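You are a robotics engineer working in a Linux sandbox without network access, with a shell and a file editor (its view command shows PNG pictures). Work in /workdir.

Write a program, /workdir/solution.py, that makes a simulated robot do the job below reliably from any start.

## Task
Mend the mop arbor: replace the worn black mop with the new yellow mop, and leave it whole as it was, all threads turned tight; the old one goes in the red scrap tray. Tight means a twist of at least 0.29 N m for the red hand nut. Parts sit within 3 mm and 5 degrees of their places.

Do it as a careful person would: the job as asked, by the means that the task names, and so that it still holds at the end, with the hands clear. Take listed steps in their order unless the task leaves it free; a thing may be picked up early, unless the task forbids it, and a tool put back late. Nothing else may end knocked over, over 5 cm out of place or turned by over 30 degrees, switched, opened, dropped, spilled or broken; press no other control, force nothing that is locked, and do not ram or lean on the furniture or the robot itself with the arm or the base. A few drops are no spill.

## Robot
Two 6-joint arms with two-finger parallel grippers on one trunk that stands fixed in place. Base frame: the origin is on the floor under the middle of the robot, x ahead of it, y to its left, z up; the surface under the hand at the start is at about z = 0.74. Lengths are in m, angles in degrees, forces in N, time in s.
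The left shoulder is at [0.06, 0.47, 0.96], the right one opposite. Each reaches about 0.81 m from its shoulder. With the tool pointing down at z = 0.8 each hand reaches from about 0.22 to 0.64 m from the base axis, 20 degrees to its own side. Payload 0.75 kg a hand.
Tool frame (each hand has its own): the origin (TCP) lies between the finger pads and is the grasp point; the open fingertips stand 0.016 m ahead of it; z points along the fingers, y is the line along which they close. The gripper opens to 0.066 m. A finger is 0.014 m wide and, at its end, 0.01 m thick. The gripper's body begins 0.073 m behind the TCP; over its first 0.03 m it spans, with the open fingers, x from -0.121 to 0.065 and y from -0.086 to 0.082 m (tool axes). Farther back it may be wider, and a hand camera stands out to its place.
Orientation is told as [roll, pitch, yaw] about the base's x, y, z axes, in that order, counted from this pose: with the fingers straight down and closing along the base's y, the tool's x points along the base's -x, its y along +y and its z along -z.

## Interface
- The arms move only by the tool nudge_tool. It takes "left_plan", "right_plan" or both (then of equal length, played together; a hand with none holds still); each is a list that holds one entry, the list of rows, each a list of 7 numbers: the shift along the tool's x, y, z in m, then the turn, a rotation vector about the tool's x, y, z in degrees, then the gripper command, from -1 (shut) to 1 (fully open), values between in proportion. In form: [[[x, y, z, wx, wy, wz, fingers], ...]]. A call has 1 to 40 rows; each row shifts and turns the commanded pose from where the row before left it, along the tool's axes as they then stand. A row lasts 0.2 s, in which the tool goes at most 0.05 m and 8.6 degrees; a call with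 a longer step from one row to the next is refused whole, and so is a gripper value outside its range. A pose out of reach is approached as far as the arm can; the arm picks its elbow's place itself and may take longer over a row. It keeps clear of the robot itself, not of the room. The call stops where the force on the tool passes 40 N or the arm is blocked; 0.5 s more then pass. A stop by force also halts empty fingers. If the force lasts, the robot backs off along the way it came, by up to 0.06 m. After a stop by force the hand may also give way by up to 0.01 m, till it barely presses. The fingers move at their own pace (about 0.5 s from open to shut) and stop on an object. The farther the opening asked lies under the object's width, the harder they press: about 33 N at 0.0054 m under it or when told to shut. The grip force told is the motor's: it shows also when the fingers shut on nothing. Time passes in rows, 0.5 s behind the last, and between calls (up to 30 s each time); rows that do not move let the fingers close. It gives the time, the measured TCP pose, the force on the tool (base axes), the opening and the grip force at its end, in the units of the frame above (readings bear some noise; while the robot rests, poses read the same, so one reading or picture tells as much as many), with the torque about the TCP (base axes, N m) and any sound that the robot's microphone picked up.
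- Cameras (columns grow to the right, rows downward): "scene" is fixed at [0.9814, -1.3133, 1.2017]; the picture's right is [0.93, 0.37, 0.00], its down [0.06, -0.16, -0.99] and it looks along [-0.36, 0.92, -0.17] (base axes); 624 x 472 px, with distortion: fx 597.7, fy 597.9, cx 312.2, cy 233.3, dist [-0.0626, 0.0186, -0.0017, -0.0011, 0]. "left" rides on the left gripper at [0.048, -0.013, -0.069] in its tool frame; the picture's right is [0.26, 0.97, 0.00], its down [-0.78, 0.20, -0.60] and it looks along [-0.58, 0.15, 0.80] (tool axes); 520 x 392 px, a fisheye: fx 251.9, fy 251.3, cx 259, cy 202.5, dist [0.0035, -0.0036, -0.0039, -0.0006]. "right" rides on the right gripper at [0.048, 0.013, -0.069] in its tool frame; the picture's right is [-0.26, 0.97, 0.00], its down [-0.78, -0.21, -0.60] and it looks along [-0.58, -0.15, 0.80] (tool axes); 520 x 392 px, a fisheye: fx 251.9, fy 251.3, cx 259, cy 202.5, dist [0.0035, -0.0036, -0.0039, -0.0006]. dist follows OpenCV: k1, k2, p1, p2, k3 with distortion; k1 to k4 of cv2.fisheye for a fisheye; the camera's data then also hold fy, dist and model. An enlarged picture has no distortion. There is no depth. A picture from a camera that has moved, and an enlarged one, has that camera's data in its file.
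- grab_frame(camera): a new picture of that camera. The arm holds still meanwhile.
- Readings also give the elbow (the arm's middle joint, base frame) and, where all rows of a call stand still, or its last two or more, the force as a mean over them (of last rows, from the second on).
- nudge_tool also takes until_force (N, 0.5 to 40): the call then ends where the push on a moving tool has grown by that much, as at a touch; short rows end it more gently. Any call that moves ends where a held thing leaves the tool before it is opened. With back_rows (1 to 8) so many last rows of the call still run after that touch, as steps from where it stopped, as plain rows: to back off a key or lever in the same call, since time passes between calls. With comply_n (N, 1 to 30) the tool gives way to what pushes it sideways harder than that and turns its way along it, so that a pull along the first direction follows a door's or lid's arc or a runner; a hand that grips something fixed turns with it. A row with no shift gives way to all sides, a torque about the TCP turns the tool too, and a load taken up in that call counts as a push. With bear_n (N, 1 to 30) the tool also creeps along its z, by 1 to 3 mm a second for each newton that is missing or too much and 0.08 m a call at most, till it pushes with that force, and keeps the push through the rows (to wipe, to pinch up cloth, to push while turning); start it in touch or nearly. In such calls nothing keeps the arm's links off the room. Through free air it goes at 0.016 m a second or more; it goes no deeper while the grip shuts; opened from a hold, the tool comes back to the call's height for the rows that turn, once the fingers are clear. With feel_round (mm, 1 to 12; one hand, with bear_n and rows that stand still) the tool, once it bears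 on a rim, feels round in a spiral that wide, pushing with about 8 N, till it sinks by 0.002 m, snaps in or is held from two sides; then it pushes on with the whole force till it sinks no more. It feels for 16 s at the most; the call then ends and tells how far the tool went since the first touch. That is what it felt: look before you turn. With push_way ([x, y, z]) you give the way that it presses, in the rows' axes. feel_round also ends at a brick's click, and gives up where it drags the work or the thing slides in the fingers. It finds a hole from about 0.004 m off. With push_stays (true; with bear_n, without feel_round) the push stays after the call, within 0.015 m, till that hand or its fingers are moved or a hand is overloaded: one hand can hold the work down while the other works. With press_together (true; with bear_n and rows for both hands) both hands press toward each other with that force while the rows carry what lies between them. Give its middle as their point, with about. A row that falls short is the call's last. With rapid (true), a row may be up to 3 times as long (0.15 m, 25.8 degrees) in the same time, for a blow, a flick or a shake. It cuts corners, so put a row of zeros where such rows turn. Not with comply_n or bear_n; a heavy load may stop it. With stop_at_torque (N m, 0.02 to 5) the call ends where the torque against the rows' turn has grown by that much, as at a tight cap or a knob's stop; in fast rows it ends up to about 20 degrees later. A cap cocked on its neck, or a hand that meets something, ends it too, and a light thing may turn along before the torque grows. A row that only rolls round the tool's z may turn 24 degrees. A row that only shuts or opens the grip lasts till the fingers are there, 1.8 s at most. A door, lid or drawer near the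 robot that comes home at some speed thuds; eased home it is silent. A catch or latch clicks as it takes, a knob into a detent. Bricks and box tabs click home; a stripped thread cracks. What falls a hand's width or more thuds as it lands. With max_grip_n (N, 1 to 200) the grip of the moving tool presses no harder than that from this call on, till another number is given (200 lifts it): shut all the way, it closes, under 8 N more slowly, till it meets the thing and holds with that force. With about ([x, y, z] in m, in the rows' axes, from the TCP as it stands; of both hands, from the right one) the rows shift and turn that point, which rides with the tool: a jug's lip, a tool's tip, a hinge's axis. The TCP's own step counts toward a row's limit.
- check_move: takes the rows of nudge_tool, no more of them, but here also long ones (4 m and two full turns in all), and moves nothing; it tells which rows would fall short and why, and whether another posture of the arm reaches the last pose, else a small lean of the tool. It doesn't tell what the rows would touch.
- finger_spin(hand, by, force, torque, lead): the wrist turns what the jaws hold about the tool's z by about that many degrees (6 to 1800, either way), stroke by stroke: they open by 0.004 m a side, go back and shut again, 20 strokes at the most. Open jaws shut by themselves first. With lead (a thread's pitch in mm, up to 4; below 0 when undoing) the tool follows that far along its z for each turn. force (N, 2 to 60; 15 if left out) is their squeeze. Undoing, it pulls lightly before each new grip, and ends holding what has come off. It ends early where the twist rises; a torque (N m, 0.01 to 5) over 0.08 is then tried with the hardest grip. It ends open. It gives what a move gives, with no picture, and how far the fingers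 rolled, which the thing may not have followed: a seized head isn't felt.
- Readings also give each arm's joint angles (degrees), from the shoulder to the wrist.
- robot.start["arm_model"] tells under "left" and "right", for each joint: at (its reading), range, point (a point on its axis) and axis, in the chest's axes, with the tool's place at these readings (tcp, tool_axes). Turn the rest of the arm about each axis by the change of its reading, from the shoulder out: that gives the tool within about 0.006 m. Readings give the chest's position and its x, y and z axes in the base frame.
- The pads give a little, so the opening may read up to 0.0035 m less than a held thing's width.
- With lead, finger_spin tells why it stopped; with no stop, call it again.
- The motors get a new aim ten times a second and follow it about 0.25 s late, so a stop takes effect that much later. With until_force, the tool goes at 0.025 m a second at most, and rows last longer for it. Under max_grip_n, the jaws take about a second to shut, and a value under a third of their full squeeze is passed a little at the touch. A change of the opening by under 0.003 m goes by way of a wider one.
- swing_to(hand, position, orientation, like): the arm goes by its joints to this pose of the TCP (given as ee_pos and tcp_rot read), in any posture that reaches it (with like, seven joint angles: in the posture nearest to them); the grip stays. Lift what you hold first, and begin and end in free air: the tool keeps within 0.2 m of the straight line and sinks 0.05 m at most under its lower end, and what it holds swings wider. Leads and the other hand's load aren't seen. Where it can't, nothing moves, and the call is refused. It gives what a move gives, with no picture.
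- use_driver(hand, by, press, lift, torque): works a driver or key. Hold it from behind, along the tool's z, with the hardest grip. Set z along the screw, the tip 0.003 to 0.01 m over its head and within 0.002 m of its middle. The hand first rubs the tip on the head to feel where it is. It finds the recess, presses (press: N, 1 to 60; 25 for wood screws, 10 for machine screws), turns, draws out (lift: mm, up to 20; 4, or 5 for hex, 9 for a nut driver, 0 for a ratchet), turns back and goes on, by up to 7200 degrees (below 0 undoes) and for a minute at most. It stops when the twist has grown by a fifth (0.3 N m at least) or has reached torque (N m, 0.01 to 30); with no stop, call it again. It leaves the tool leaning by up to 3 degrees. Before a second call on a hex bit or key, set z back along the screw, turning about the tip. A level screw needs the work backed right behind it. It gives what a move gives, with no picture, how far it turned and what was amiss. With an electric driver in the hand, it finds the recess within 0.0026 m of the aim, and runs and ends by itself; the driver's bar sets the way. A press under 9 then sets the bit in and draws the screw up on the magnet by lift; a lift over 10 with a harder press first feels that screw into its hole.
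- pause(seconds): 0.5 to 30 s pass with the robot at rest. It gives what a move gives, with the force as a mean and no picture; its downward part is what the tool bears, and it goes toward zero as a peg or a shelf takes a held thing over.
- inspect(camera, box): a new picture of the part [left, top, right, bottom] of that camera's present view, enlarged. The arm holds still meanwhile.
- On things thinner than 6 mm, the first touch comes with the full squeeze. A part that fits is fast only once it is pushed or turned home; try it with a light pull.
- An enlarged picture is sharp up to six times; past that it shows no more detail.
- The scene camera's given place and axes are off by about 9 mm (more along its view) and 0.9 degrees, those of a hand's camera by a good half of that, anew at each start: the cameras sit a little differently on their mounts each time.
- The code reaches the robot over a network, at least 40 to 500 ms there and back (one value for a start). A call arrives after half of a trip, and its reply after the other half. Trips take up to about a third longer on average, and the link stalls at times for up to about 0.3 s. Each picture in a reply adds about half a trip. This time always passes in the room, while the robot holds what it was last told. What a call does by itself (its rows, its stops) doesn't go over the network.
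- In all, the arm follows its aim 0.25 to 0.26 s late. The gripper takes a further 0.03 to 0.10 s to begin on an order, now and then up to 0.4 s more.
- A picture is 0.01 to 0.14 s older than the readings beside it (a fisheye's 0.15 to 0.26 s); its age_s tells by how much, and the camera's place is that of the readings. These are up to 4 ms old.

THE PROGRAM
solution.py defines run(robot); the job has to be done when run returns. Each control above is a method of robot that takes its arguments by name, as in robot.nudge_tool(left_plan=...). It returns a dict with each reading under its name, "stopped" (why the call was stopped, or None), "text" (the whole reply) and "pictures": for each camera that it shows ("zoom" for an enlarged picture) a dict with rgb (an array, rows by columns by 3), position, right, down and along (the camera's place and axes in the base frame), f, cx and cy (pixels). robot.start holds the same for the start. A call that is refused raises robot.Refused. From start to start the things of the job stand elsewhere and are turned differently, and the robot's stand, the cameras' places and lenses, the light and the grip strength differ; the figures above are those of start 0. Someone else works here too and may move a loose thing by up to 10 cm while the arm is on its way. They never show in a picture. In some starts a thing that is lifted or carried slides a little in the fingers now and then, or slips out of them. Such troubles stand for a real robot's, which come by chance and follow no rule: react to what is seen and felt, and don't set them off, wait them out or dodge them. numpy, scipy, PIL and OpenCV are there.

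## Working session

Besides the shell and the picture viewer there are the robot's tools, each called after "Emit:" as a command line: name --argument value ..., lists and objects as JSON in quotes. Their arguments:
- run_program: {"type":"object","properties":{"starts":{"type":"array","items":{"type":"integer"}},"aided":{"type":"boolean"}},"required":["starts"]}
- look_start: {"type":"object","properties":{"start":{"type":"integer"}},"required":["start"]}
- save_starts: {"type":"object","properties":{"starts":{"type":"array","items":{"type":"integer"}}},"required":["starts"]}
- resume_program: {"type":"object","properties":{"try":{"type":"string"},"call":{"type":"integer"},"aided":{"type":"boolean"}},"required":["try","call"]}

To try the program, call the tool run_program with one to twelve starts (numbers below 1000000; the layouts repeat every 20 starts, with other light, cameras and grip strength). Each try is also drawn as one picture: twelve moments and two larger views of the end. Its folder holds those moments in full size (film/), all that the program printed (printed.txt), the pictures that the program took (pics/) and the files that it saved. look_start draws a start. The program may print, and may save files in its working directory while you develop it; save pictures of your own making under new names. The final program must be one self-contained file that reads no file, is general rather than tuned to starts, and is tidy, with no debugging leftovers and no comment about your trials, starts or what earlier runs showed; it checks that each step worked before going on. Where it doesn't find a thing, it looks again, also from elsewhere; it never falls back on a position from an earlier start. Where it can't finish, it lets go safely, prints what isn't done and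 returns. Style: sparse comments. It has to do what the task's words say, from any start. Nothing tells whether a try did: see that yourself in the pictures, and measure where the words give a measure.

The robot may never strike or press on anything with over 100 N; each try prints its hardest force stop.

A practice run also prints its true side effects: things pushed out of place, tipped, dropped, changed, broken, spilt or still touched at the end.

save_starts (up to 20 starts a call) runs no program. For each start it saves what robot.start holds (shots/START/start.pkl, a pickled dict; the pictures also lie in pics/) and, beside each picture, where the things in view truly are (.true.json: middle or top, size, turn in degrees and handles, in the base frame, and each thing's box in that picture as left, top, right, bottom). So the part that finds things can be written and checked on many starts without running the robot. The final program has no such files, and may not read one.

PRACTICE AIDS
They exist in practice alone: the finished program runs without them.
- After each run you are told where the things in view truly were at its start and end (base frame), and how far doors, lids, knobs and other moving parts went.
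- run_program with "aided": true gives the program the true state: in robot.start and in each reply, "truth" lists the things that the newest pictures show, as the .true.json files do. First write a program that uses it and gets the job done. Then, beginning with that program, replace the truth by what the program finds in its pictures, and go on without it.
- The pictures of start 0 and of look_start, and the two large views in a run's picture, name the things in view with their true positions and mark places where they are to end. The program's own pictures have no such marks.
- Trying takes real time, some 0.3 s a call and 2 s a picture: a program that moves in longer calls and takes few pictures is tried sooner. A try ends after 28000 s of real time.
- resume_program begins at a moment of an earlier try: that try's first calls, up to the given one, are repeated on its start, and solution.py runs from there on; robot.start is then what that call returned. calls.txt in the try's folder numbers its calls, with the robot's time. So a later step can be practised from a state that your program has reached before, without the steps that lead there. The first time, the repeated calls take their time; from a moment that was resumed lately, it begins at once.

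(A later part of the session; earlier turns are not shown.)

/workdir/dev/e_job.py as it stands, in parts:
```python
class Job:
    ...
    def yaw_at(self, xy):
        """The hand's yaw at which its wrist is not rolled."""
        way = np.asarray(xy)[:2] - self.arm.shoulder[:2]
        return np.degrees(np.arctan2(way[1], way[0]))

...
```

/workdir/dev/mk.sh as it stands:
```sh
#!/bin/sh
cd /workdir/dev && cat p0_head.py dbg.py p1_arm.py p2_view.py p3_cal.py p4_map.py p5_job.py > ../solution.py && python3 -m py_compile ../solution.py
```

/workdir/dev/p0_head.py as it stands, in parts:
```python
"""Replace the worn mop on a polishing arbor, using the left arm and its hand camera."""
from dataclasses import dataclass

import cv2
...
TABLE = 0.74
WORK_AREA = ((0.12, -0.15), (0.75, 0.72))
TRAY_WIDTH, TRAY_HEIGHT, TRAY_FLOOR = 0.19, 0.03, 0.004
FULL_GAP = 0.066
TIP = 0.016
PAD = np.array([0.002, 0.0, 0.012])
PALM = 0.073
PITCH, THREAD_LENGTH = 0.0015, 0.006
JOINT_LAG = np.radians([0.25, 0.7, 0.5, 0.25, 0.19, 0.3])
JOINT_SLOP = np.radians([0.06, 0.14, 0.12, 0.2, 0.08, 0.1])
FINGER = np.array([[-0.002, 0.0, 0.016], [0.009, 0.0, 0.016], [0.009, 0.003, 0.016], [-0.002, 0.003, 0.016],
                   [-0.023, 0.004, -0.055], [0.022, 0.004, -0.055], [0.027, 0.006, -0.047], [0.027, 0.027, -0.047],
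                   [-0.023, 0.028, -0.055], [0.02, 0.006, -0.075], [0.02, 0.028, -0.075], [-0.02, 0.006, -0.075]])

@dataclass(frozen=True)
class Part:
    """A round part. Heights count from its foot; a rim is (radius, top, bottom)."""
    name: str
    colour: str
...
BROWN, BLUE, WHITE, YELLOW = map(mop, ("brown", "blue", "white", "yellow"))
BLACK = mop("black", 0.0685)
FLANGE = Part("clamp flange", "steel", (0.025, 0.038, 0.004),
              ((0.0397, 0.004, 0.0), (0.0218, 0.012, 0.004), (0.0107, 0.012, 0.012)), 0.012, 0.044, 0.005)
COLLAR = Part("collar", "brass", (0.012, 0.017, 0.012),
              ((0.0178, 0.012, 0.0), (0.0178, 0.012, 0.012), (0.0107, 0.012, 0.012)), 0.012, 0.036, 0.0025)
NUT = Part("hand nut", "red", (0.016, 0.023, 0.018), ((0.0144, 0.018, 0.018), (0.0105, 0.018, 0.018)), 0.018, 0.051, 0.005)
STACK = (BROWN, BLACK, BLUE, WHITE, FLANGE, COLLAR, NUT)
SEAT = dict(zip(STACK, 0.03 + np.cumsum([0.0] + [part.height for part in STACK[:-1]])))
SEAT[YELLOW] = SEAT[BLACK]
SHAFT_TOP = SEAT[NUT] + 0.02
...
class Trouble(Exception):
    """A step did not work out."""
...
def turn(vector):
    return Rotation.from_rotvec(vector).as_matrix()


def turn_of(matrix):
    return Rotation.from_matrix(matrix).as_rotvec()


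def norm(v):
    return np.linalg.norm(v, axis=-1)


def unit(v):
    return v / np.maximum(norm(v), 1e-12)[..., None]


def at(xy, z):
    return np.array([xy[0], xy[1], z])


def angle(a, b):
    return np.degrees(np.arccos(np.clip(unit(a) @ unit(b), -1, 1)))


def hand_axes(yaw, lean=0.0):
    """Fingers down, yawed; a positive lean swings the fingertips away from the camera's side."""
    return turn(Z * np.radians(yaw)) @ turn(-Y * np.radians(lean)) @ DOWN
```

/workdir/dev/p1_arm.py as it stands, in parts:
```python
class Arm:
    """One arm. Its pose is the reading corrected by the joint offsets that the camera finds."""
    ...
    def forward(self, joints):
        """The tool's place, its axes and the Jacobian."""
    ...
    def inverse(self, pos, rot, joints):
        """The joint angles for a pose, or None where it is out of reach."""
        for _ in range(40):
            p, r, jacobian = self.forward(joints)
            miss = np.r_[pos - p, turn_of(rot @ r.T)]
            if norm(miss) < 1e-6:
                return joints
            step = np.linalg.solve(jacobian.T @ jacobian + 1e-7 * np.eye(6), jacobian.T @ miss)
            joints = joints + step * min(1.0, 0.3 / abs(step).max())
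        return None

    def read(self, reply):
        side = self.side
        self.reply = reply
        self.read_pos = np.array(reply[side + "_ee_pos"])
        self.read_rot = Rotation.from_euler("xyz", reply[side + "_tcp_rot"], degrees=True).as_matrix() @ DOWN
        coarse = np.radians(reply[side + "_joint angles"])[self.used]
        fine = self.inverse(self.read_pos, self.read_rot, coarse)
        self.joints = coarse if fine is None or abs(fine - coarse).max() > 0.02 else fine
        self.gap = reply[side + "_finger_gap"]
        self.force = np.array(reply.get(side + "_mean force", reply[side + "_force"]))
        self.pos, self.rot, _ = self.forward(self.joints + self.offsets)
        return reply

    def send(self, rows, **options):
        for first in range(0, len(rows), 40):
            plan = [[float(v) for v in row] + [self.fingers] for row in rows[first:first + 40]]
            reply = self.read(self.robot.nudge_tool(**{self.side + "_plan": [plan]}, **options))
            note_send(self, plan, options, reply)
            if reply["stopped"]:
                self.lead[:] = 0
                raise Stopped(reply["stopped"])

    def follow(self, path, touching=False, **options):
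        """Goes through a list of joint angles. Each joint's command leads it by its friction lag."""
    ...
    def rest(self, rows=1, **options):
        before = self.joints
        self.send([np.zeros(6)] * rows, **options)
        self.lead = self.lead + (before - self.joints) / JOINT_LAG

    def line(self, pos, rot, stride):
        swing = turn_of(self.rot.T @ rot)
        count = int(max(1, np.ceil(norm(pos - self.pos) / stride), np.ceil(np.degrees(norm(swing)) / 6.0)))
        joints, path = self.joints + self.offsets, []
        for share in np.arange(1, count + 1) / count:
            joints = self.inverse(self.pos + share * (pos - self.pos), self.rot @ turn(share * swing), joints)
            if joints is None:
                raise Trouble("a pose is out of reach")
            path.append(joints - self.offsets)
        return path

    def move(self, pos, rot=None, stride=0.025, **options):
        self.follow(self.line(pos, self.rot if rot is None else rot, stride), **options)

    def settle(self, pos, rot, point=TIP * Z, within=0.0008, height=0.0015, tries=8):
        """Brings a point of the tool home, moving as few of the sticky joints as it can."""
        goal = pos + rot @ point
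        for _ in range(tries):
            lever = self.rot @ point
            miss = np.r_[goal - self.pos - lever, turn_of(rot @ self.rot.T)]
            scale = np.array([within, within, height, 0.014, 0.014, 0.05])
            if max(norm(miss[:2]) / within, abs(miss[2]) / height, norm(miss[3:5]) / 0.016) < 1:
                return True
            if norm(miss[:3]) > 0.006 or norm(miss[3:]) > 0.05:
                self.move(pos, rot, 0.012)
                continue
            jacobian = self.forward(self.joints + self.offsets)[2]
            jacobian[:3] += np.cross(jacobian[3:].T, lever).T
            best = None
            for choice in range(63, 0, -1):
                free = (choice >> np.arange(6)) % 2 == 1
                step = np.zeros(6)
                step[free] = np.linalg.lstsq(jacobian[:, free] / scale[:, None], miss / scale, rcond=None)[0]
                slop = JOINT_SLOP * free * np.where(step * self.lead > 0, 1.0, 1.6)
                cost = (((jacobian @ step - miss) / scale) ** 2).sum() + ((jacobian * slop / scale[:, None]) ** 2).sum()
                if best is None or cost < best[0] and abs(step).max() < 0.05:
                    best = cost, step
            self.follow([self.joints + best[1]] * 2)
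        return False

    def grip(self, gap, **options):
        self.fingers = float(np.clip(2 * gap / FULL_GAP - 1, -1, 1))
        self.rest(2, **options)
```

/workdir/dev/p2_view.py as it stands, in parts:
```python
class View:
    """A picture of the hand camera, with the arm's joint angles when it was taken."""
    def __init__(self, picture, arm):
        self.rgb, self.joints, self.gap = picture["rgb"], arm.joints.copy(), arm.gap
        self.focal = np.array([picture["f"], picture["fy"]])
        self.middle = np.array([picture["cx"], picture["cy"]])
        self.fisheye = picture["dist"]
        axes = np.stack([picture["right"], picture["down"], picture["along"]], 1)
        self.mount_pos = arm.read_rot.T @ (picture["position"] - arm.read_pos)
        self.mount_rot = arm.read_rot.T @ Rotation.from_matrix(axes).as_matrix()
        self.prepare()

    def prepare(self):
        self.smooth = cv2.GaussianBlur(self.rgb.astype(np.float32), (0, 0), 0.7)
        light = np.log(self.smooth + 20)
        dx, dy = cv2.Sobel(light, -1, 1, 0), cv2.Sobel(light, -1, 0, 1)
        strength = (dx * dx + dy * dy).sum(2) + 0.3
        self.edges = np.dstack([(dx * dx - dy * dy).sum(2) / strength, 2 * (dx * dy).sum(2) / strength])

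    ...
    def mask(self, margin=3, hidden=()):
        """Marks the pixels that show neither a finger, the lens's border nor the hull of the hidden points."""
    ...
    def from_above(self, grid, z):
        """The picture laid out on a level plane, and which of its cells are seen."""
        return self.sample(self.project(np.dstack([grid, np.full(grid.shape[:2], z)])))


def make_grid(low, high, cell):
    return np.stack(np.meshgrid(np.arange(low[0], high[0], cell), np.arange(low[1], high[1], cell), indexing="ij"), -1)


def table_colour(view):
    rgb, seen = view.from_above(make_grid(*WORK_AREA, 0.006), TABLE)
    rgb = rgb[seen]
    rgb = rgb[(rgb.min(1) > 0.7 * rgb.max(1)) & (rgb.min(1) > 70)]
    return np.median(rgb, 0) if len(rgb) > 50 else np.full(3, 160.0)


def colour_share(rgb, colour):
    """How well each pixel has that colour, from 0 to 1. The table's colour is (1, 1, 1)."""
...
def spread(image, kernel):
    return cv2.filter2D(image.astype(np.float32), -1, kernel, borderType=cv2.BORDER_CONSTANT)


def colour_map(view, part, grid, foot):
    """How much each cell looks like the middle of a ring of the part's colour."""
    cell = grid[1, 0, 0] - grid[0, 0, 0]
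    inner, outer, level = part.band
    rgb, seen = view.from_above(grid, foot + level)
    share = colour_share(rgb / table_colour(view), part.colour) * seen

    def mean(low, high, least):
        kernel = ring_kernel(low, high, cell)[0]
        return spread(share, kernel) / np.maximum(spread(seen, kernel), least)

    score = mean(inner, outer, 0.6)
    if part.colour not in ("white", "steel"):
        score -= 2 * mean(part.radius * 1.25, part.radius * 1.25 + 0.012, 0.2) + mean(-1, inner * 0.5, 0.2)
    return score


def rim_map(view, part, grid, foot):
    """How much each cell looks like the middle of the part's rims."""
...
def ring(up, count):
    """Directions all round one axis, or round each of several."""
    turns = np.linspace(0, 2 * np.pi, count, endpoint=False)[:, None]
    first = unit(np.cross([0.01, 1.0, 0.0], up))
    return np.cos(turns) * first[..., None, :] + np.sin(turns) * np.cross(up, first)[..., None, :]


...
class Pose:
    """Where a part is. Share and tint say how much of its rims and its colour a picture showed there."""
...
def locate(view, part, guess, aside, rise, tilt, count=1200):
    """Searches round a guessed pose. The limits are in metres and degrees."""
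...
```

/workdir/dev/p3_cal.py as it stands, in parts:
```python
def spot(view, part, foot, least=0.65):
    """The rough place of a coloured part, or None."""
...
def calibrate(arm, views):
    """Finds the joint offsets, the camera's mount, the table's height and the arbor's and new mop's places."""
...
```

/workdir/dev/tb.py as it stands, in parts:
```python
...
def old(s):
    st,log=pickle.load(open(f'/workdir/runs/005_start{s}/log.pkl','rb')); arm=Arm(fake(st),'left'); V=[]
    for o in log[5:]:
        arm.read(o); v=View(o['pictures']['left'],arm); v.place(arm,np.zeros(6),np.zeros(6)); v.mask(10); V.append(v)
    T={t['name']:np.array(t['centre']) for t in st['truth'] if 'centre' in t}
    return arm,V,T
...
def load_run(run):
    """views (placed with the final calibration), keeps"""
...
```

View /tmp/m.png

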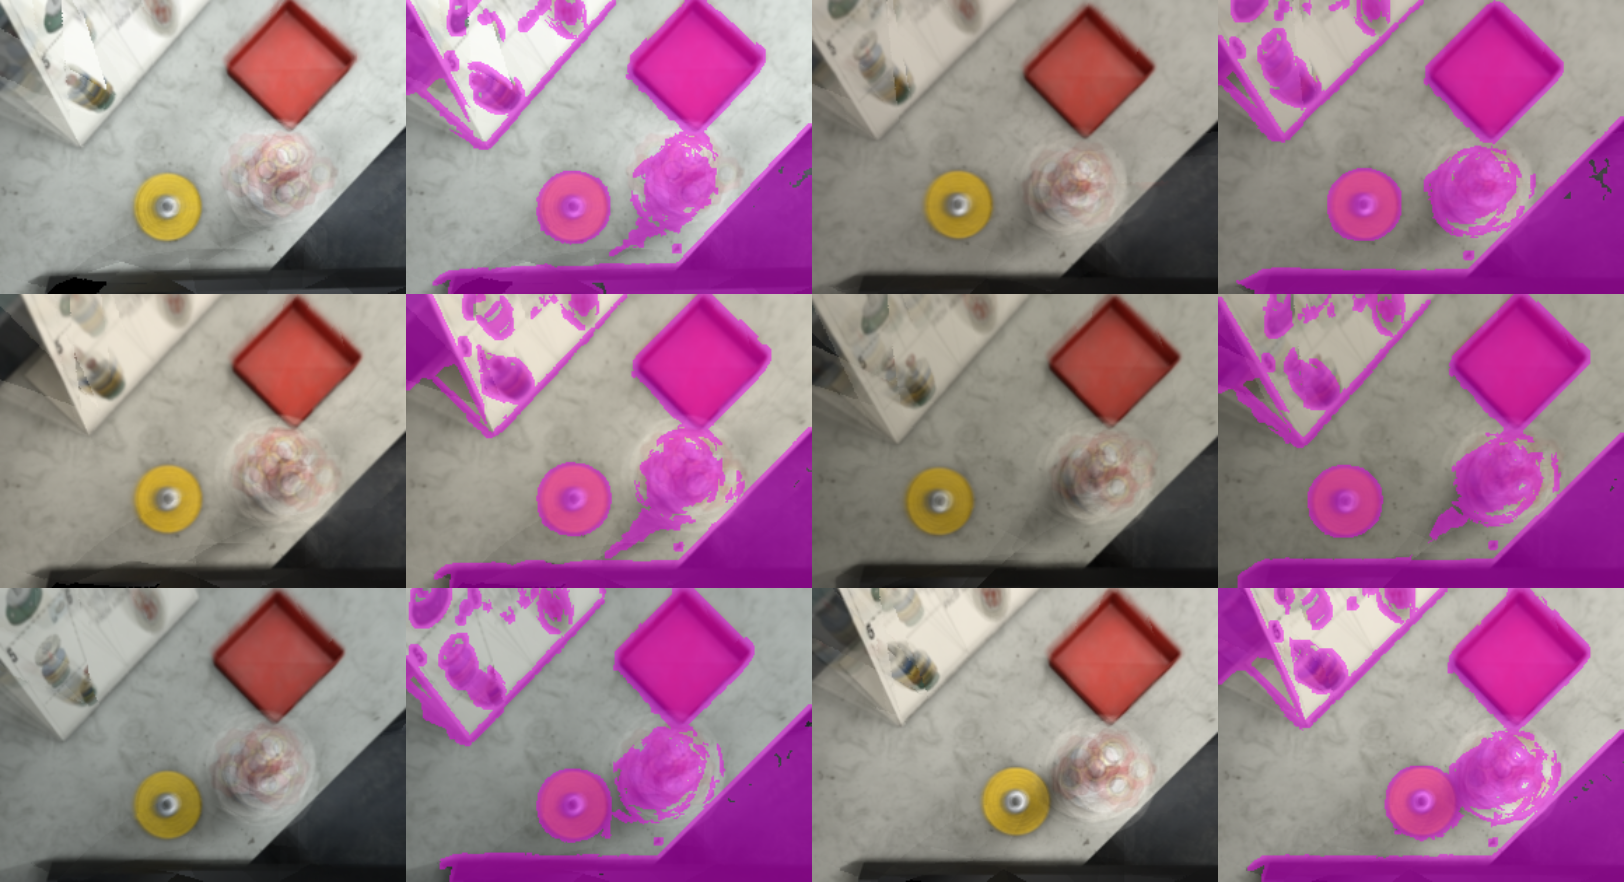

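```bash
cd /workdir/dev; OMP_NUM_THREADS=1 python3 - <<'E'
from tb import *
arm,V,K=load_run('014_start3')
print(np.degrees(arm.limits),np.degrees(arm.home),arm.shoulder,arm.points,arm.home_pos)
for lean in (0,12,22,30,40):
    for z in (0.77,0.87,0.96,1.02):
        best=0
        for r in np.arange(0.15,0.9,0.005):
            q=arm.inverse(at(arm.shoulder[:2]+[r,0],z),hand_axes(0,lean),np.radians([0,10,50,0,100,0]))
            if q is not None and (q>arm.limits[:,0]).all() and (q<arm.limits[:,1]).all():
                if not best: lo=r
                best=r
        print(lean,z,round(lo,3),round(best,3),end=' | ')
    print()
print(np.degrees(arm.inverse(at([0.347,0.126],0.85),hand_axes(-50,0),np.radians([50,10,50,0,100,0]))))
E
grep -h "left the tool" ../runs/014_*/out.txt | cut -c1-400 | head -3; grep -h "turned" ../runs/014_start3/out.txt | tail -2 | cut -c1-400; grep -h "N" ../runs/014_*/out.txt | grep -i "force" | cut -c100-500 | head -3
```

```text
[[-175.  175.]
 [-104.   70.]
 [   2.  178.]
 [-175.  175.]
 [-105.  126.]
 [-175.  175.]] [13.35 -0.19 86.41 -0.09 94.93 13.19] [0.06   0.4701 0.9601] [[0.06   0.4701 0.9121]
 [0.06   0.4701 0.9601]
 [0.117  0.4566 1.2603]
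 [0.3111 0.4105 1.2735]
 [0.4082 0.3875 1.28  ]
 [0.4062 0.3881 1.1753]] [0.4044 0.3887 1.0803]
0 0.77 0.15 0.595 | 0 0.87 0.15 0.595 | 0 0.96 0.15 0.57 | 0 1.02 0.15 0.545 | 
12 0.77 0.15 0.64 | 12 0.87 0.15 0.635 | 12 0.96 0.15 0.61 | 12 1.02 0.15 0.59 | 
22 0.77 0.15 0.67 | 22 0.87 0.15 0.67 | 22 0.96 0.15 0.65 | 22 1.02 0.15 0.625 | 
30 0.77 0.17 0.695 | 30 0.87 0.15 0.695 | 30 0.96 0.15 0.68 | 30 1.02 0.15 0.655 | 
40 0.77 0.19 0.715 | 40 0.87 0.16 0.73 | 40 0.96 0.15 0.71 | 40 1.02 0.15 0.695 | 
[50.1692 26.922  93.2651  0.0015 59.851   0.1222]
lifted t 195.6 pos [0.3437 0.1239 0.8974] z [0.  0.1] F [ 1.2 -0.8  2.7] M [0.19, 0.35, 0.01] gap 0.0193 32.7 q6 2.0 stopped in row 5 (left hand): the held thing left the tool; the commanded pose is now the measured one 
turned t 561.9 pos [0.3391 0.1764 0.9023] z [ 0.5 -0.4] F [ 1.1  0.4 -0.5] M [-0.56, 0.08, 0.13] gap 0.0503 33.0 q6 -150.0  
turned t 577.4 pos [0.3401 0.176  0.9022] z [ 0.8 -0.4] F [-1.5  3.7 -0.4] M [-0.33, 0.16, -0.45] gap 0.0512 32.6 q6 32.0 stopped in row 21 (left hand): the torque grew by the amount asked; the commanded pose is now the measured one 
ap 0.0573 0.0 q6 -2.0 stopped in row 1 (left hand): the force on the tool passed its limit at 40 N (the readings are from after the stop); the commanded pose is now the measured one ['stops so far: 1, the hardest at 40 N']
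49] gap 0.0192 32.7 q6 -3.0 stopped in row 15 (left hand): the force on the tool passed its limit at 59 N (the readings are from after the stop); the commanded pose is now the measured one ['stops so far: 1, the hardest at 59 N']
ap 0.0196 33.5 q6 -8.0 stopped in row 7 (left hand): the force on the tool passed its limit at 40 N (the readings are from after the stop); the commanded pose is now the measured one ['stops so far: 6, the hardest at 59 N']
```

```bash
cd /workdir/dev; cp p5_job.py old_p5.py; cp p4_map.py old_p4.py; python3 - <<'E'
s=open('p0_head.py').read()
s=s.replace('''

@dataclass(frozen=True)
class Part:''','''# Boxes in the tool's axes round the gripper's body, its camera, the open fingers and their tips.
HAND = np.array([[[-0.121, -0.086, -1.0], [0.065, 0.082, -PALM]], [[0.025, -0.04, -1.0], [0.072, 0.015, -0.055]],
                 [[-0.025, -0.062, -1.0], [0.027, 0.062, -0.035]], [[-0.006, -0.046, -1.0], [0.012, 0.046, TIP]]])
STAND_EDGE = (0.19, 0.87)


@dataclass(frozen=True)
class Part:''')
s=s.replace("PITCH, THREAD_LENGTH = 0.0015, 0.006","PITCH, THREAD_LENGTH = 0.0015, 0.006\nTIGHTENING = 0.45")
open('p0_head.py','w').write(s)

s=open('p1_arm.py').read()
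s=s.replace('''            if norm(miss) < 1e-6:
                return joints
''','''            if norm(miss) < 1e-6:
                return joints
''')
s=s.replace('''    def read(self, reply):''','''    def yaw_at(self, place):
        """The hand's yaw over a place at which its wrist is not rolled."""
        return np.degrees(np.arctan2(place[1] - self.shoulder[1], place[0] - self.shoulder[0]))

    def roll_at(self, pos, rot):
        yaw = np.degrees(np.arctan2(-rot[0, 1], rot[1, 1]))
        return (yaw - self.yaw_at(pos) + 180) % 360 - 180

    def reaches(self, pos, rot):
        joints = self.inverse(pos, rot, np.radians([-self.yaw_at(pos), 15, 85, 0, 80, self.roll_at(pos, rot)]))
        if joints is None:
            return False
        margins = np.minimum(joints - self.offsets - self.limits[:, 0], self.limits[:, 1] - joints + self.offsets)
        return margins.min() > np.radians(4) and joints[2] < np.radians(152)

    def read(self, reply):''')
s=s.replace('''        self.pos, self.rot, _ = self.forward(self.joints + self.offsets)
        return reply
''','''        self.twist = -np.array(reply[side + "_moment"]) @ self.read_rot[:, 2]
        self.wrist = np.degrees(self.joints[5] + self.offsets[5])
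        self.pos, self.rot, _ = self.forward(self.joints + self.offsets)
''')
s=s.replace('''            reply = self.read(self.robot.nudge_tool(**{self.side + "_plan": [plan]}, **options))
''','''            try:
                reply = self.robot.nudge_tool(**{self.side + "_plan": [plan]}, **options)
            except self.robot.Refused as refusal:
                raise Trouble(f"a move was refused: {refusal}") from refusal
            self.read(reply)
''')
s=s.replace('''    def line(self''','''    def roll(self, degrees, pitch=0.0, step=22.0, **options):
        """Rolls clockwise as seen from above, following a thread of that pitch."""
        count, before = int(abs(degrees) / step) + 1, self.joints
        self.send([[0, 0, pitch * degrees / 360 / count, 0, 0, degrees / count]] * count, **options)
        self.lead = np.r_[(self.lead + (before - self.joints) / JOINT_LAG)[:5], -np.sign(degrees)]

    def line(self''')
s=s.replace('''    def settle(self''','''    def glide(self, pos, rot):
        """Comes down to a pose in ever shorter stages, aiming anew for each."""
        for height in (0.03, 0.015, 0.006):
            if self.pos[2] - pos[2] > height + 0.004:
                self.move(pos + height * Z, rot, 0.008)
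        self.move(pos, rot, 0.004)

    def settle(self''')
open('p1_arm.py','w').write(s)

s=open('p2_view.py').read()
s=s.replace('''        self.prepare()

''','''        self.white = None
        self.prepare()

''')
s=s.replace("rgb / table_colour(view), part.colour","rgb / view.white, part.colour")
s=s.replace('''def table_colour(view):
    rgb, seen = view.from_above(make_grid(*WORK_AREA, 0.006), TABLE)
    rgb = rgb[seen]
    rgb = rgb[(rgb.min(1) > 0.7 * rgb.max(1)) & (rgb.min(1) > 70)]
''','''def table_colour(view):
    rgb, seen = view.from_above(make_grid(*WORK_AREA, 0.006), TABLE)
    rgb = rgb[seen]
    rgb = rgb[(rgb.min(1) > 0.7 * rgb.max(1)) & (rgb.min(1) > 60)]
''')
s+='''def candidates(view, part, level):
    """The places on a level that look most like the part."""
    grid = make_grid(*WORK_AREA, 0.002)
    score, found = rim_map(view, part, grid, level) + colour_map(view, part, grid, level), []
    for _ in range(4):
        place = grid[np.unravel_index(score.argmax(), score.shape)]
        found.append(Pose(at(place, level), Z))
        score[norm(grid - place) < 0.03] = -9
    return found


'''
open('p2_view.py','w').write(s)
s=open('p3_cal.py').read()
s+='\n\n' if not s.endswith('\n\n\n') else ''
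open('p3_cal.py','w').write(s)
E
cat > p4_map.py <<'E'
def bare_table(views, grid, table):
    """Which cells look like bare table, which were seen at all, and which are light."""
    bare, bright, looks = np.zeros((3,) + grid.shape[:2])
    for view in views:
        rgb, seen = view.from_above(grid, table)
        rgb = np.log((rgb + 5) / (table_colour(view) + 5))
        light = cv2.medianBlur(rgb.mean(2).astype(np.float32), 3)
        step = cv2.morphologyEx(light, cv2.MORPH_GRADIENT, np.ones((3, 3)))
        odd = (np.ptp(rgb, axis=2) > 0.15) | (light < -0.8) | (step > 0.2)
        inside = cv2.erode(seen.astype(np.uint8), np.ones((5, 5))) > 0
        weight = inside * ((view.pos[2] - table) / norm(np.dstack([grid, np.full(seen.shape, table)]) - view.pos)) ** 4
        bare += weight * (cv2.dilate((odd & inside).astype(np.uint8), np.ones((3, 3))) == 0)
        bright += weight * (light > -0.3)
        looks += weight
    free = bare >= 0.6 * looks
    _, labels, stats, _ = cv2.connectedComponentsWithStats((~free).astype(np.uint8))
    return free | (stats[:, cv2.CC_STAT_AREA] < 40)[labels], looks > 0.1, bright > 0.6 * looks


def find_tray(views, table):
    """The middle of the red tray and the turn of its sides, or None."""
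    cell = 0.002
    grid = make_grid(WORK_AREA[0], np.add(WORK_AREA[1], 0.08), cell)
    red, looks = np.zeros(grid.shape[:2]), np.zeros(grid.shape[:2])
    for view in views:
        rgb, seen = view.from_above(grid, table + TRAY_HEIGHT)
        red += seen * colour_share(rgb / view.white, "red")
        looks += seen
    offsets = np.stack(np.mgrid[-75:76, -75:76], -1) * cell
    balance, best = (2 * red - looks) / np.maximum(looks, 1), (0.0, None, None)
    for yaw in np.radians(np.arange(0, 90, 3)):
        beyond = abs(offsets @ turn(yaw * Z)[:2, :2]).max(2) - TRAY_WIDTH / 2
        inner, outer = (beyond < 0) & (beyond > -0.015), (beyond >= 0) & (beyond < 0.01)
        score = spread(balance, (inner / inner.sum() - outer / outer.sum()).astype(np.float32)) / 2
        if score.max() > best[0]:
            best = score.max(), grid[np.unravel_index(score.argmax(), score.shape)], yaw
    note("tray", best)
    return best[1:] if best[0] > 0.45 else None


def clearance(points, pos, rot):
    """The least distance of the points from the open hand; below zero where one is inside it."""
    local = (points - pos) @ rot
    beyond = np.maximum(HAND[:, :1] - local, local - HAND[:, 1:])
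    return (norm(np.maximum(beyond, 0)) + np.minimum(beyond.max(-1), 0)).min()


class Bench:
    """Where things were last seen, and where the table is free."""

    def __init__(self, views, table, axis, new):
        self.table, self.axis = table, axis
        self.top = at(axis, table + SHAFT_TOP)
        self.places = {part: Pose(self.seat(part), Z) for part in STACK}
        self.places[YELLOW] = Pose(at(new, table), Z)
        self.tray = find_tray(views, table)
        self.grid = make_grid(*WORK_AREA, CELL)
        free, seen, light = bare_table(views, self.grid, table)
        # Blank paper looks like table, so only the area that reaches round the arbor counts.
        core = cv2.morphologyEx((free & seen).astype(np.uint8), cv2.MORPH_OPEN, np.ones((7, 7)))
        labels = cv2.connectedComponents(core)[1]
        near = norm(self.grid - axis) < 0.25
        self.free = labels == np.bincount(labels[near & (core > 0)], minlength=2).argmax()
        known = near | (norm(self.grid - new) < 0.1) | (self.beyond_tray(self.grid) < 0.04)
        self.standing = self.grid[::3, ::3][(~self.free & seen & light & ~known)[::3, ::3]]

    def seat(self, part):
        return at(self.axis, self.table + SEAT[part])

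    def off_axis(self, pose):
        return norm(pose.foot[:2] - self.axis)

    def on_shaft(self, pose):
        return self.off_axis(pose) < 0.007 and pose.foot[2] < self.top[2]

    def beyond_tray(self, places):
        if self.tray is None:
            return np.full(places.shape[:-1], np.inf)
        middle, yaw = self.tray
        return abs((places - middle) @ turn(yaw * Z)[:2, :2]).max(-1) - TRAY_WIDTH / 2

    def note_taken(self, view, place):
        free, _, _ = bare_table([view], self.grid, self.table)
        self.free &= free | (norm(self.grid - place) > 0.12)

    def obstacles(self, without):
        """Points on everything that the hand could meet."""
        points = [at(self.axis, z) + 0.01 * ring(Z, 8) for z in np.linspace(self.table, self.top[2], 12)]
        for part, pose in self.places.items():
            if part is not without:
                rims = part.rims + ((part.radius, part.band[2], 0.0),)
                points += [pose.foot + top * pose.up + radius * ring(pose.up, 36) for radius, top, _ in rims]
        outline = self.grid[abs(self.beyond_tray(self.grid) + 0.003) < 0.0015][::2]
        stand = np.c_[np.full(60, STAND_EDGE[0]), np.linspace(WORK_AREA[0][1], WORK_AREA[1][1], 60)]
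        for places, z in ((outline, self.table + TRAY_HEIGHT), (stand, STAND_EDGE[1]), (self.standing, self.table + 0.11)):
            points.append(np.c_[places, np.full(len(places), z)])
        return np.vstack(points)

    def spots(self, parts, arm):
        """Shares out free places, the widest parts first."""
        room = cv2.distanceTransform(np.pad(self.free, 1).astype(np.uint8), cv2.DIST_L2, 5)[1:-1, 1:-1] * CELL
        room = np.minimum(room, self.beyond_tray(self.grid))
        for part, pose in self.places.items():
            if part not in parts:
                room = np.minimum(room, norm(self.grid - pose.foot[:2]) - part.radius)
        away, reach = norm(self.grid - self.axis), norm(self.grid - arm.shoulder[:2])
        usable = (reach > 0.24) & (reach < 0.54) & (self.grid[..., 0] > STAND_EDGE[0] + 0.09)
        obstacles, spots = self.obstacles(None), {}
        for part in sorted(parts, key=lambda p: -p.radius):
            margin = np.minimum(room, away - 0.13) - max(part.radius, 0.045)
            score = np.where(usable & (margin > 0.005), np.minimum(margin, 0.03) - 0.03 * away, -1)[::3, ::3].ravel()
            for place in self.grid[::3, ::3].reshape(-1, 2)[np.argsort(-score)[:(score > -1).sum()]]:
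                if clearance(obstacles, at(place, self.table + TIP), hand_axes(arm.yaw_at(place))) > 0.012:
                    spots[part] = place
                    room = np.minimum(room, norm(self.grid - place) - part.radius)
                    break
        return spots


E
sed -i 's/^WORK_AREA = .*/&\nCELL = 0.003/' p0_head.py
cat > p5_job.py <<'E'
def grip_place(part, pose, rot):
    """Where the TCP stands when the fingertips are just over the part's shoulder."""
    depth = max((PAD - corner) @ rot.T @ pose.up for corner in FINGER[:2])
    return pose.foot + (part.grip_level + depth) * pose.up - rot @ PAD


class Job:
    def __init__(self, robot):
        self.robot = robot
        self.arm = Arm(robot, "left")
        self.mount = np.zeros(6)
        self.white = None
        self.bench = None
        self.high = TABLE + SHAFT_TOP + 0.06
        self.part = self.held = None

    # Looking

    def look(self):
        self.arm.rest()
        reply = self.robot.grab_frame(camera="left")
        self.arm.read(reply)
        view = View(reply["pictures"]["left"], self.arm)
        view.place(self.arm, self.arm.offsets, self.mount)
        view.mask()
        view.white = table_colour(view) if self.white is None else self.white
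        note_view(view, reply)
        return view

    def look_from(self, place, z, roll=0.0, lean=0.0):
        """Looks from over a place, or from as near to it as the arm gets."""
        arm = self.arm
        way = np.asarray(place)[:2] - arm.shoulder[:2]
        rot = hand_axes(arm.yaw_at(place) + roll, lean)
        for reach in np.arange(max(norm(way), 0.25), 0.2, -0.02):
            pos = at(arm.shoulder[:2] + reach * unit(way), z)
            if arm.reaches(pos, rot):
                self.travel(pos, rot)
                return self.look()
        raise Trouble("a place to look from is out of reach")

    def lookouts(self):
        for place in ((0.38, 0.32), (0.40, 0.12), (0.36, 0.55), (0.52, 0.25), (0.28, 0.2)):
            yield self.look_from(place, 1.05, 0, -15)

    def see(self, view, part, guess, aside, rise, tilt):
        bench, hidden = self.bench, []
        if bench.on_shaft(guess) and guess.foot[2] + part.height < bench.top[2] - 0.003:
            hidden = [np.vstack([at(bench.axis, z) + 0.0105 * ring(Z, 8) for z in (guess.foot[2] + part.height, bench.top[2])])]
        view.mask(3, hidden)
        pose = locate(view, part, guess, aside, rise, tilt)
        note_pose(part, pose, guess)
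        return pose

    def survey(self, attempt):
        """Looks round, calibrates the arm and its camera on the arbor and the new mop, and maps the table."""
        views, seen = [], {}
        for view in self.lookouts():
            views.append(view)
            for part, foot in ((NUT, TABLE + SEAT[NUT]), (YELLOW, TABLE)):
                place = spot(view, part, foot)
                if place is not None:
                    seen[part] = place
            if len(views) >= 3 and len(seen) == 2:
                break
        else:
            raise Trouble("the arbor and the new mop were not both found")
        arbor, new, swing = seen[NUT], seen[YELLOW], 12 * attempt
        views += [self.look_from(new, 1.0, swing, -10), self.look_from((arbor + new) / 2, 1.03, 50 + swing)]
        for z, roll, lean in ((1.02, 110, 0), (0.98, 55, 0), (0.98, -70, 0), (0.98, 0, 15), (0.98, 0, -18), (0.965, 0, 0)):
            views.append(self.look_from(arbor, z, roll + swing, lean))
        self.arm.offsets, self.mount, table, axis, new = calibrate(self.arm, views)
        self.arm.read(self.arm.reply)
        self.white = np.median([view.white for view in views[:5]], 0)
        self.bench = Bench(views, table, axis, new)
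        self.high = table + SHAFT_TOP + 0.06
        note_keep(offsets=self.arm.offsets, mount=self.mount, table=table, axis=axis, new=new, start={k: v for k, v in self.robot.start.items() if k != 'pictures'})
        note_frame(self.bench)

    def examine(self, part, guess, aside=0.01, rise=0.006, tilt=6):
        """Looks at the guessed pose from just over it. Gives the part's pose, or None."""
        rot = self.grip_axes(part, guess)
        self.travel(grip_place(part, guess, rot) + 0.05 * Z, rot)
        view = self.look()
        pose = self.see(view, part, guess, aside, rise, tilt)
        if pose.share < 0.6 or not pose.good:
            wider = self.see(view, part, guess, 0.02, 0.015, 25)
            pose = wider if wider.good and wider.share > pose.share + 0.1 else pose
        return pose if pose.good else None

    def search(self, view, part):
        """The poses at which a picture seems to show the part, the likeliest first."""
        bench = self.bench
        others = [(other, pose) for other, pose in bench.places.items() if other is not part]
        cloth = max(pose.foot[2] + other.band[2] for other, pose in others if other.radius > 0.05 and bench.on_shaft(pose))
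        view.mask()
        guesses = candidates(view, part, bench.table)
        guesses += [guess for guess in candidates(view, part, cloth) if bench.off_axis(guess) < 0.09]
        guesses += [Pose(at(bench.axis, z), Z) for z in np.arange(bench.seat(part)[2], bench.top[2] + 0.01, 0.02)]
        poses = [self.see(view, part, guess, 0.012, 0.015, 25) for guess in guesses]
        poses = [pose for pose in poses if pose.good and all(norm(pose.foot - other.foot) > 0.007 or not (
            part.colour == "steel" and kind.radius > 0.05) for kind, other in others)]
        return sorted(poses, key=lambda pose: -pose.share)

    def find(self, part):
        """Brings the open hand over the part and gives its pose."""
        last = self.bench.places[part]
        pose = self.examine(part, last) if last.good or last.share == 0 else None
        near = (self.look_from(last.foot, 1.0, roll, -15) for roll in (0, 100, -100))
        for view in chain(near, self.lookouts()) if pose is None else ():
            for guess in self.search(view, part)[:2]:
                pose = pose or self.examine(part, guess)
            if pose is not None:
                break
        if pose is None:
            raise Trouble(f"the {part.name} was not found")
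        self.bench.places[part] = pose
        return pose

    def find_tray(self):
        bench = self.bench
        near = [] if bench.tray is None else [bench.tray[0]]
        for view in chain((self.look_from(place, 1.0) for place in near), self.lookouts()):
            tray = find_tray([view], bench.table)
            if tray is not None:
                bench.tray = tray
                return
        raise Trouble("the scrap tray was not found")

    # Moving

    def travel(self, pos, rot):
        """Goes to a pose, by way of a safe height unless it is nearly there."""
        arm = self.arm
        roll = arm.roll_at(pos, rot)
        if norm((pos - arm.pos)[:2]) > 0.02 or norm(turn_of(rot @ arm.rot.T)) > 0.2:
            if arm.pos[2] < self.high - 0.008:
                arm.move(at(arm.pos, self.high), None, 0.02)
            if abs(roll - arm.wrist) > 140:
                arm.roll(arm.wrist - roll)
            arm.move(at(pos, max(pos[2], self.high)), rot, 0.03)
        if norm(pos - arm.pos) > 0.01 or norm(turn_of(rot @ arm.rot.T)) > 0.04:
            arm.move(pos, rot, 0.02)

    def grip_axes(self, part, pose):
        """The way of holding the hand that keeps it clearest of everything else."""
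        arm, bench = self.arm, self.bench
        natural = arm.yaw_at(pose.foot)
        if bench.on_shaft(pose):
            return hand_axes(natural, BLACK_LEAN if part is BLACK else 0)
        obstacles = bench.obstacles(part)
        obstacles = obstacles[obstacles[:, 2] > pose.foot[2] + 0.002]
        wanted, options = BLACK_LEAN if part is BLACK else 0, []
        for roll in range(-150, 151, 15):
            for lean in (0, 10, -10, 20, -20, 28, -28, 36):
                rot = hand_axes(natural + roll, lean)
                pos, up = grip_place(part, pose, rot), rot.T @ pose.up
                along, across = np.degrees(np.arctan2(-up[0], -up[2])), np.degrees(np.arcsin(up[1]))
                cost = abs(roll) / 100 + abs(along - wanted) / 15 + max(0, abs(across) - 3) / 3 + 50 * (abs(along) > 33)
                room = clearance(obstacles, pos, rot)
                options.append((cost + 400 * max(0, 0.012 - room), room, pos, rot))
        for _, room, pos, rot in sorted(options, key=lambda option: option[0]):
            if room > -0.004 and arm.reaches(pos, rot) and arm.reaches(at(pos, self.high), rot):
                note('  grip axes', round(arm.roll_at(pos, rot)), round(angle(rot[:, 2], -Z)), room)
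                return rot
        raise Trouble(f"the hand cannot get at the {part.name}")

    def held_pose(self):
        return Pose(self.arm.pos + self.arm.rot @ self.held.foot, self.arm.rot @ self.held.up)

    def hold(self, part, pose):
        """Notes how the part lies in the fingers, which centre it between them."""
        arm = self.arm
        self.part = part
        self.held = Pose(arm.rot.T @ (pose.foot - arm.pos) * [1, 0, 1], unit(arm.rot.T @ pose.up * [1, 0, 1]))

    def gripping(self, part):
        return -0.005 < self.arm.gap - part.grip_width < 0.003

    def check_held(self):
        """Measures anew how the part lies in the fingers, and gives its pose."""
        arm, part = self.arm, self.part
        view = self.look()
        if not self.gripping(part):
            raise Trouble(f"the {part.name} has slipped")
        pose = self.see(view, part, self.held_pose(), 0.006, 0.005, 8)
        if pose.share < 0.6 or not pose.good:
            wider = self.see(view, part, self.held_pose(), 0.012, 0.01, 35)
            pose = wider if wider.good and wider.share > pose.share + 0.1 else pose
        if not pose.good:
            raise Trouble(f"the {part.name} is not seen in the fingers")
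        self.held = Pose(arm.rot.T @ (pose.foot - arm.pos), unit(arm.rot.T @ pose.up * [1, 0, 1]))
        note('  held', self.held.foot * 1000, self.held_lean())
        return pose

    def held_lean(self):
        return np.degrees(np.arctan2(-self.held.up[0], -self.held.up[2]))

    def level_axes(self, place, more=0.0):
        """The hand's axes over a place at which the held part is level."""
        return hand_axes(self.arm.yaw_at(place), np.clip(self.held_lean(), -30, 40) + more)

    def tool_place(self, foot, rot):
        return foot - rot @ self.held.foot

    def release(self):
        arm = self.arm
        if self.held is not None:
            self.bench.places[self.part] = self.held_pose()
        self.part = self.held = None
        arm.grip(FULL_GAP)
        if arm.gap < FULL_GAP - 0.004:
            arm.rest(4)

    def close_on(self, part, pose):
        arm = self.arm
        arm.grip(0, max_grip_n=60)
        if not self.gripping(part):
            arm.rest(4)
        note_arm(arm, 'gripped')
        if not self.gripping(part):
            raise Trouble(f"the fingers did not close on the {part.name}")
        self.hold(part, pose)

    def reach_for(self, part, pose, rot):
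        """Lowers the open fingers round the part, and makes sure by sight that it is between them."""
        arm = self.arm
        self.travel(grip_place(part, pose, rot) + 0.05 * Z, rot)
        for _ in range(3):
            arm.glide(grip_place(part, pose, rot), rot)
            pose = self.see(self.look(), part, pose, 0.007, 0.004, 5)
            if not pose.good:
                raise Trouble(f"the {part.name} is not where it was")
            miss = grip_place(part, pose, arm.rot) - arm.pos
            note_arm(arm, 'down ' + str((miss * 1000).round(1)))
            along, across = abs(miss @ np.c_[np.cross(rot[:, 1], Z), rot[:, 1]])
            if along < 0.0025 and across < 0.0035 and miss[2] > -0.0018:
                return pose
            arm.move(arm.pos + 0.012 * Z, rot, 0.006)
        raise Trouble(f"the fingers did not get round the {part.name}")

    def slide(self, height):
        """Moves the held part along the shaft till its foot is at that height. Where it sticks, it is eased and twisted."""
        arm, bench = self.arm, self.bench
        way = np.sign(height - self.held_pose().foot[2])
        rot, stride, stuck = hand_axes(arm.yaw_at(bench.axis) + arm.wrist, self.held_lean()), 0.006, 0
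        while (height - self.held_pose().foot[2]) * way > 0.0015:
            foot = self.held_pose().foot
            step = way * min(stride, abs(height - foot[2]) + 0.002)
            aim = at((foot[:2] + 2 * bench.axis) / 3, foot[2] + step)
            arm.move(self.tool_place(aim, rot), rot, 0.004, touching=True)
            gone = (self.held_pose().foot[2] - foot[2]) * way
            note_arm(arm, 'slide %.1f of %.1f %s' % (gone * 1000, step * 1000, ((self.held_pose().foot[:2] - bench.axis) * 1000).round(1)))
            if not self.gripping(self.part):
                raise Trouble(f"the {self.part.name} has slipped")
            if way < 0 and self.held_pose().foot[2] < height + 0.003:
                return
            if gone > abs(step) / 3:
                stride = 0.012
                continue
            stuck, stride = stuck + 1, 0.008
            if stuck > 5:
                raise Trouble(f"the {self.part.name} sticks on the shaft")
            if stuck > 1:
                arm.move(arm.pos - way * 0.002 * Z, rot, 0.004, touching=True)
                self.check_held()
                rot = hand_axes(arm.yaw_at(bench.axis) + arm.wrist + 10 * (-1) ** stuck, self.held_lean())

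    def take(self, part, pose):
        """Grips the part and lifts it clear."""
        arm, bench = self.arm, self.bench
        if part is NUT and bench.on_shaft(pose):
            self.unscrew(pose)
        else:
            rot = self.grip_axes(part, pose)
            pose = self.reach_for(part, pose, rot)
            self.close_on(part, pose)
        if bench.on_shaft(pose):
            self.slide(bench.top[2] + 0.004)
            arm.move(arm.pos + 0.022 * Z, None, 0.012)
            return
        overhang = BROWN.radius + part.radius + 0.012 - bench.off_axis(pose)
        if overhang > 0 and pose.foot[2] < bench.seat(BROWN)[2]:
            arm.move(arm.pos + 0.006 * Z, rot, 0.004)
            arm.move(arm.pos + at(overhang * unit(pose.foot[:2] - bench.axis), 0), rot, 0.006)
        arm.move(arm.pos + 0.025 * Z, rot, 0.008)
        self.check_held()

    def set_down(self, foot):
        """Lowers the held part till it bears on the level under it, and lets go."""
        arm = self.arm
        for more in (0, 5, 10, 15):
            rot = self.level_axes(foot, more)
            pos = self.tool_place(foot + self.part.radius * np.sin(np.radians(more)) * Z, rot)
            if arm.reaches(at(pos, self.high), rot) and arm.reaches(pos, rot):
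                break
        else:
            raise Trouble(f"the place for the {self.part.name} is out of reach")
        self.travel(pos + 0.05 * Z, rot)
        with suppress(Trouble):
            self.check_held()
        if not self.gripping(self.part):
            raise Trouble(f"the {self.part.name} has slipped")
        rot = self.level_axes(foot, more)
        sunk = self.part.radius * np.sin(np.radians(angle(rot @ self.held.up, Z)))
        pos = self.tool_place(foot + sunk * Z, rot)
        arm.glide(pos + 0.005 * Z, rot)
        arm.move(pos - 0.003 * Z, rot, 0.003, touching=True)
        note_arm(arm, 'placed ' + str(((arm.pos - pos) * 1000).round(1)))
        self.release()

    def put_on_shaft(self):
        """Threads the held part onto the shaft and lowers it as far as the hand can follow."""
        arm, bench, part = self.arm, self.bench, self.part
        if not -25 < self.held_lean() < 38:
            raise Trouble(f"the {part.name} hangs askew in the fingers")
        rot = self.level_axes(bench.axis)
        self.travel(self.tool_place(bench.top + 0.028 * Z, rot), rot)
        self.check_held()
        for shift in (0 * X, 0 * X, X, -X, Y, -Y):
            rot, aim = self.level_axes(bench.axis), bench.top + 0.0015 * shift
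            arm.glide(self.tool_place(aim + 0.007 * Z, rot), rot)
            arm.settle(self.tool_place(aim + 0.005 * Z, rot), rot, self.held.foot, 0.001, 0.003, 4)
            note_arm(arm, 'over shaft ' + str(((self.held_pose().foot - bench.top) * 1000).round(1)))
            arm.move(self.tool_place(aim - 0.007 * Z, rot), rot, 0.003, touching=True)
            pose = self.check_held()
            note_arm(arm, 'entered ' + str(((pose.foot - bench.top) * 1000).round(1)) + ' %.1f' % pose.tilt)
            if pose.foot[2] < bench.top[2] - 0.003 and bench.off_axis(pose) < 0.003 and pose.tilt < 7:
                break
            arm.move(arm.pos + 0.024 * Z, rot, 0.006)
            self.check_held()
        else:
            raise Trouble(f"the {part.name} does not go onto the shaft")
        self.slide(self.lowest())
        self.release()
        bench.places[part] = Pose(bench.seat(part) + THREAD_LENGTH * (part is NUT) * Z, Z)

    def lowest(self):
        """How far down the shaft the held part can be taken before it seats or the palm meets the shaft."""
        lean = np.radians(abs(self.held_lean()))
        depth = (self.held.foot[2] + PALM - 0.006) / np.cos(lean) - 0.01 * np.tan(lean)
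        return max(self.bench.seat(self.part)[2] + THREAD_LENGTH * (self.part is NUT), self.bench.top[2] - depth)

    def let_go(self):
        """After a mishap: puts down whatever is still held, and raises the open hand."""
        arm = self.arm
        if self.held is not None and self.gripping(self.part):
            with suppress(Trouble):
                if self.bench.on_shaft(self.held_pose()):
                    self.slide(self.lowest())
                else:
                    self.set_down(self.spot_for(self.part))
        for _ in range(3):
            with suppress(Trouble):
                self.release()
                arm.move(at(arm.pos, max(arm.pos[2] + 0.005, self.high)), None, 0.012)
                return

    # The nut's thread

    def grip_nut(self, height, roll):
        """Rolls the open hand back and grips the nut on the shaft."""
        arm = self.arm
        self.release()
        pose, rot = Pose(at(self.bench.axis, height), Z), hand_axes(arm.yaw_at(self.bench.axis) + roll)
        arm.roll(arm.wrist - roll)
        arm.settle(grip_place(NUT, pose, rot), rot, within=0.0013, tries=4)
        self.close_on(NUT, pose)

    def unscrew(self, pose):
        arm, seat = self.arm, self.bench.seat(NUT)[2]
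        height = max(self.reach_for(NUT, pose, self.grip_axes(NUT, pose)).foot[2], seat)
        for _ in range(10):
            self.grip_nut(height, -150)
            if height < seat + THREAD_LENGTH - 0.001 or _ > 0:
                note_break(arm, _)
                arm.roll(arm.wrist - 150, PITCH)
                height = min(height + PITCH * 300 / 360, seat + THREAD_LENGTH)
            if height > seat + THREAD_LENGTH - 0.0015:
                self.hold(NUT, Pose(at(self.bench.axis, height), Z))
                before = arm.pos
                arm.move(before + 0.009 * Z, None, 0.003, touching=True)
                note_arm(arm, 'pulled %.1f' % ((arm.pos[2] - before[2]) * 1000))
                if arm.pos[2] - before[2] > 0.0035:
                    return
                arm.move(before, None, 0.004, touching=True)
        raise Trouble("the nut does not come off")

    def screw_down(self, pose):
        """Turns the nut down, then tightens it by the wrist's twist less its friction."""
        arm, seat = self.arm, self.bench.seat(NUT)[2]
        height = max(self.reach_for(NUT, pose, self.grip_axes(NUT, pose)).foot[2], seat)
        self.grip_nut(height, 150)
        frictions = []
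        for stroke in range(10):
            self.grip_nut(height, 150) if stroke else arm.move(arm.pos - 0.002 * Z, None, 0.002, touching=True)
            try:
                arm.roll(300, PITCH, 12 if height > seat + 0.003 else 6, stop_at_torque=0.25)
            except Stopped:
                break
            note_arm(arm, 'turned %.2f' % arm.twist)
            frictions.append(arm.twist)
            height = max(height - PITCH * 300 / 360, seat)
        else:
            raise Trouble("the nut does not take the thread")
        note_arm(arm, 'stop %.2f' % arm.twist)
        pose = self.check_held()
        if pose.foot[2] > seat + 0.003:
            arm.roll(arm.wrist - 150, PITCH)
            raise Trouble("the nut binds before it is down")
        friction = np.clip(np.median(frictions), 0.05, 0.25) if frictions else 0.17
        for _ in range(30):
            if arm.twist - friction > TIGHTENING:
                note_arm(arm, 'tight %.2f %.2f' % (arm.twist, friction))
                return
            if arm.wrist < -160:
                self.grip_nut(seat, 0)
            arm.roll(2)
            note_arm(arm, 'more %.2f' % arm.twist)
        raise Trouble("the nut does not get tight")

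    # The job

    def retry(self, action, times=6):
        for attempt in range(times):
            try:
                if action(attempt) is not False:
                    return
            except Trouble as trouble:
                note('TROUBLE', trouble, self.arm.reply['time'], self.arm.pos)
                self.let_go()
                if attempt == times - 1:
                    raise
        raise Trouble("a part does not stay where it is put")

    def spot_for(self, part):
        bench = self.bench
        waiting = [other for other in PARKED if bench.on_shaft(bench.places[other]) and bench.on_shaft(bench.places[BLACK])]
        place = bench.spots(list({*waiting, part}), self.arm).get(part)
        if place is None:
            place = bench.spots([part], self.arm).get(part)
        if place is None:
            raise Trouble(f"there is no room for the {part.name}")
        return at(place, bench.table)

    def choose_spot(self, part):
        place = self.spot_for(part)
        for _ in range(3):
            self.bench.note_taken(self.look_from(place, 0.99, 0, -15), place[:2])
            before, place = place, self.spot_for(part)
            if norm(place - before) < 0.04:
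                break
        note('spot', part.name, place)
        return place

    def bring(self, part, done, deliver, prepare=None):
        """Fetches and delivers the part till it is seen where it belongs."""
        def step(attempt):
            note('==', part.name, attempt, self.arm.reply['time'])
            aim = prepare() if prepare and attempt == 0 else None
            pose = self.find(part)
            if done(pose):
                return True
            if prepare and attempt > 0:
                aim = prepare()
            self.take(part, pose)
            deliver(aim)
            return False
        self.retry(step, 8)

    def park(self, part):
        bench = self.bench

        def parked(pose):
            return abs(pose.foot[2] - bench.table) < 0.005 and pose.tilt < 8 and bench.off_axis(pose) > 0.16

        self.bring(part, parked, self.set_down, lambda: self.choose_spot(part))

    def scrap(self):
        bench = self.bench

        def tray_middle():
            self.find_tray()
            return at(bench.tray[0], bench.table + TRAY_FLOOR)

        def scrapped(pose):
            if pose.foot[2] > bench.table + 0.012 or pose.tilt > 8:
                return False
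            self.find_tray()
            return bench.beyond_tray(pose.foot[:2]) < 0.01 - BLACK.radius

        self.bring(BLACK, scrapped, self.set_down, tray_middle)

    def seated(self, part, pose):
        over = pose.foot[2] - self.bench.seat(part)[2] - THREAD_LENGTH * (part is NUT)
        return self.bench.off_axis(pose) < 0.004 and over < 0.0035 and pose.tilt < 7

    def fit(self, part):
        self.bring(part, lambda pose: self.seated(part, pose), lambda _: self.put_on_shaft())
        if part is not NUT:
            self.bench.places[part] = Pose(self.bench.seat(part), Z)

    def fasten(self, attempt):
        if attempt > 0:
            self.fit(NUT)
        self.screw_down(self.bench.places[NUT])
        self.release()
        self.bench.places[NUT] = Pose(self.bench.seat(NUT), Z)
        pose = self.find(NUT)
        if norm(pose.foot - self.bench.seat(NUT)) > 0.003:
            raise Trouble("the nut is not down on the collar")

    def steps(self):
        yield "look the bench over", lambda: self.retry(self.survey, 3)
        for part in PARKED:
            yield f"take off the {part.name}", lambda part=part: self.park(part)
        yield "put the black mop in the scrap tray", self.scrap
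        for part in (YELLOW,) + PARKED[::-1]:
            yield f"put on the {part.name}", lambda part=part: self.fit(part)
        yield "tighten the nut", lambda: self.retry(self.fasten, 4)


def run(robot):
    other = Arm(robot, "right")
    with suppress(Trouble):
        other.move(at(other.shoulder[:2] + [0.27, 0.17], 1.08), hand_axes(30), 0.035)
    job = Job(robot)
    note_job(job)
    steps = list(job.steps())
    for index, (_, step) in enumerate(steps):
        try:
            step()
        except Trouble as trouble:
            job.let_go()
            print(f"Stopped: {trouble}. Not done: {'; '.join(name for name, _ in steps[index:])}.")
            return
    job.let_go()
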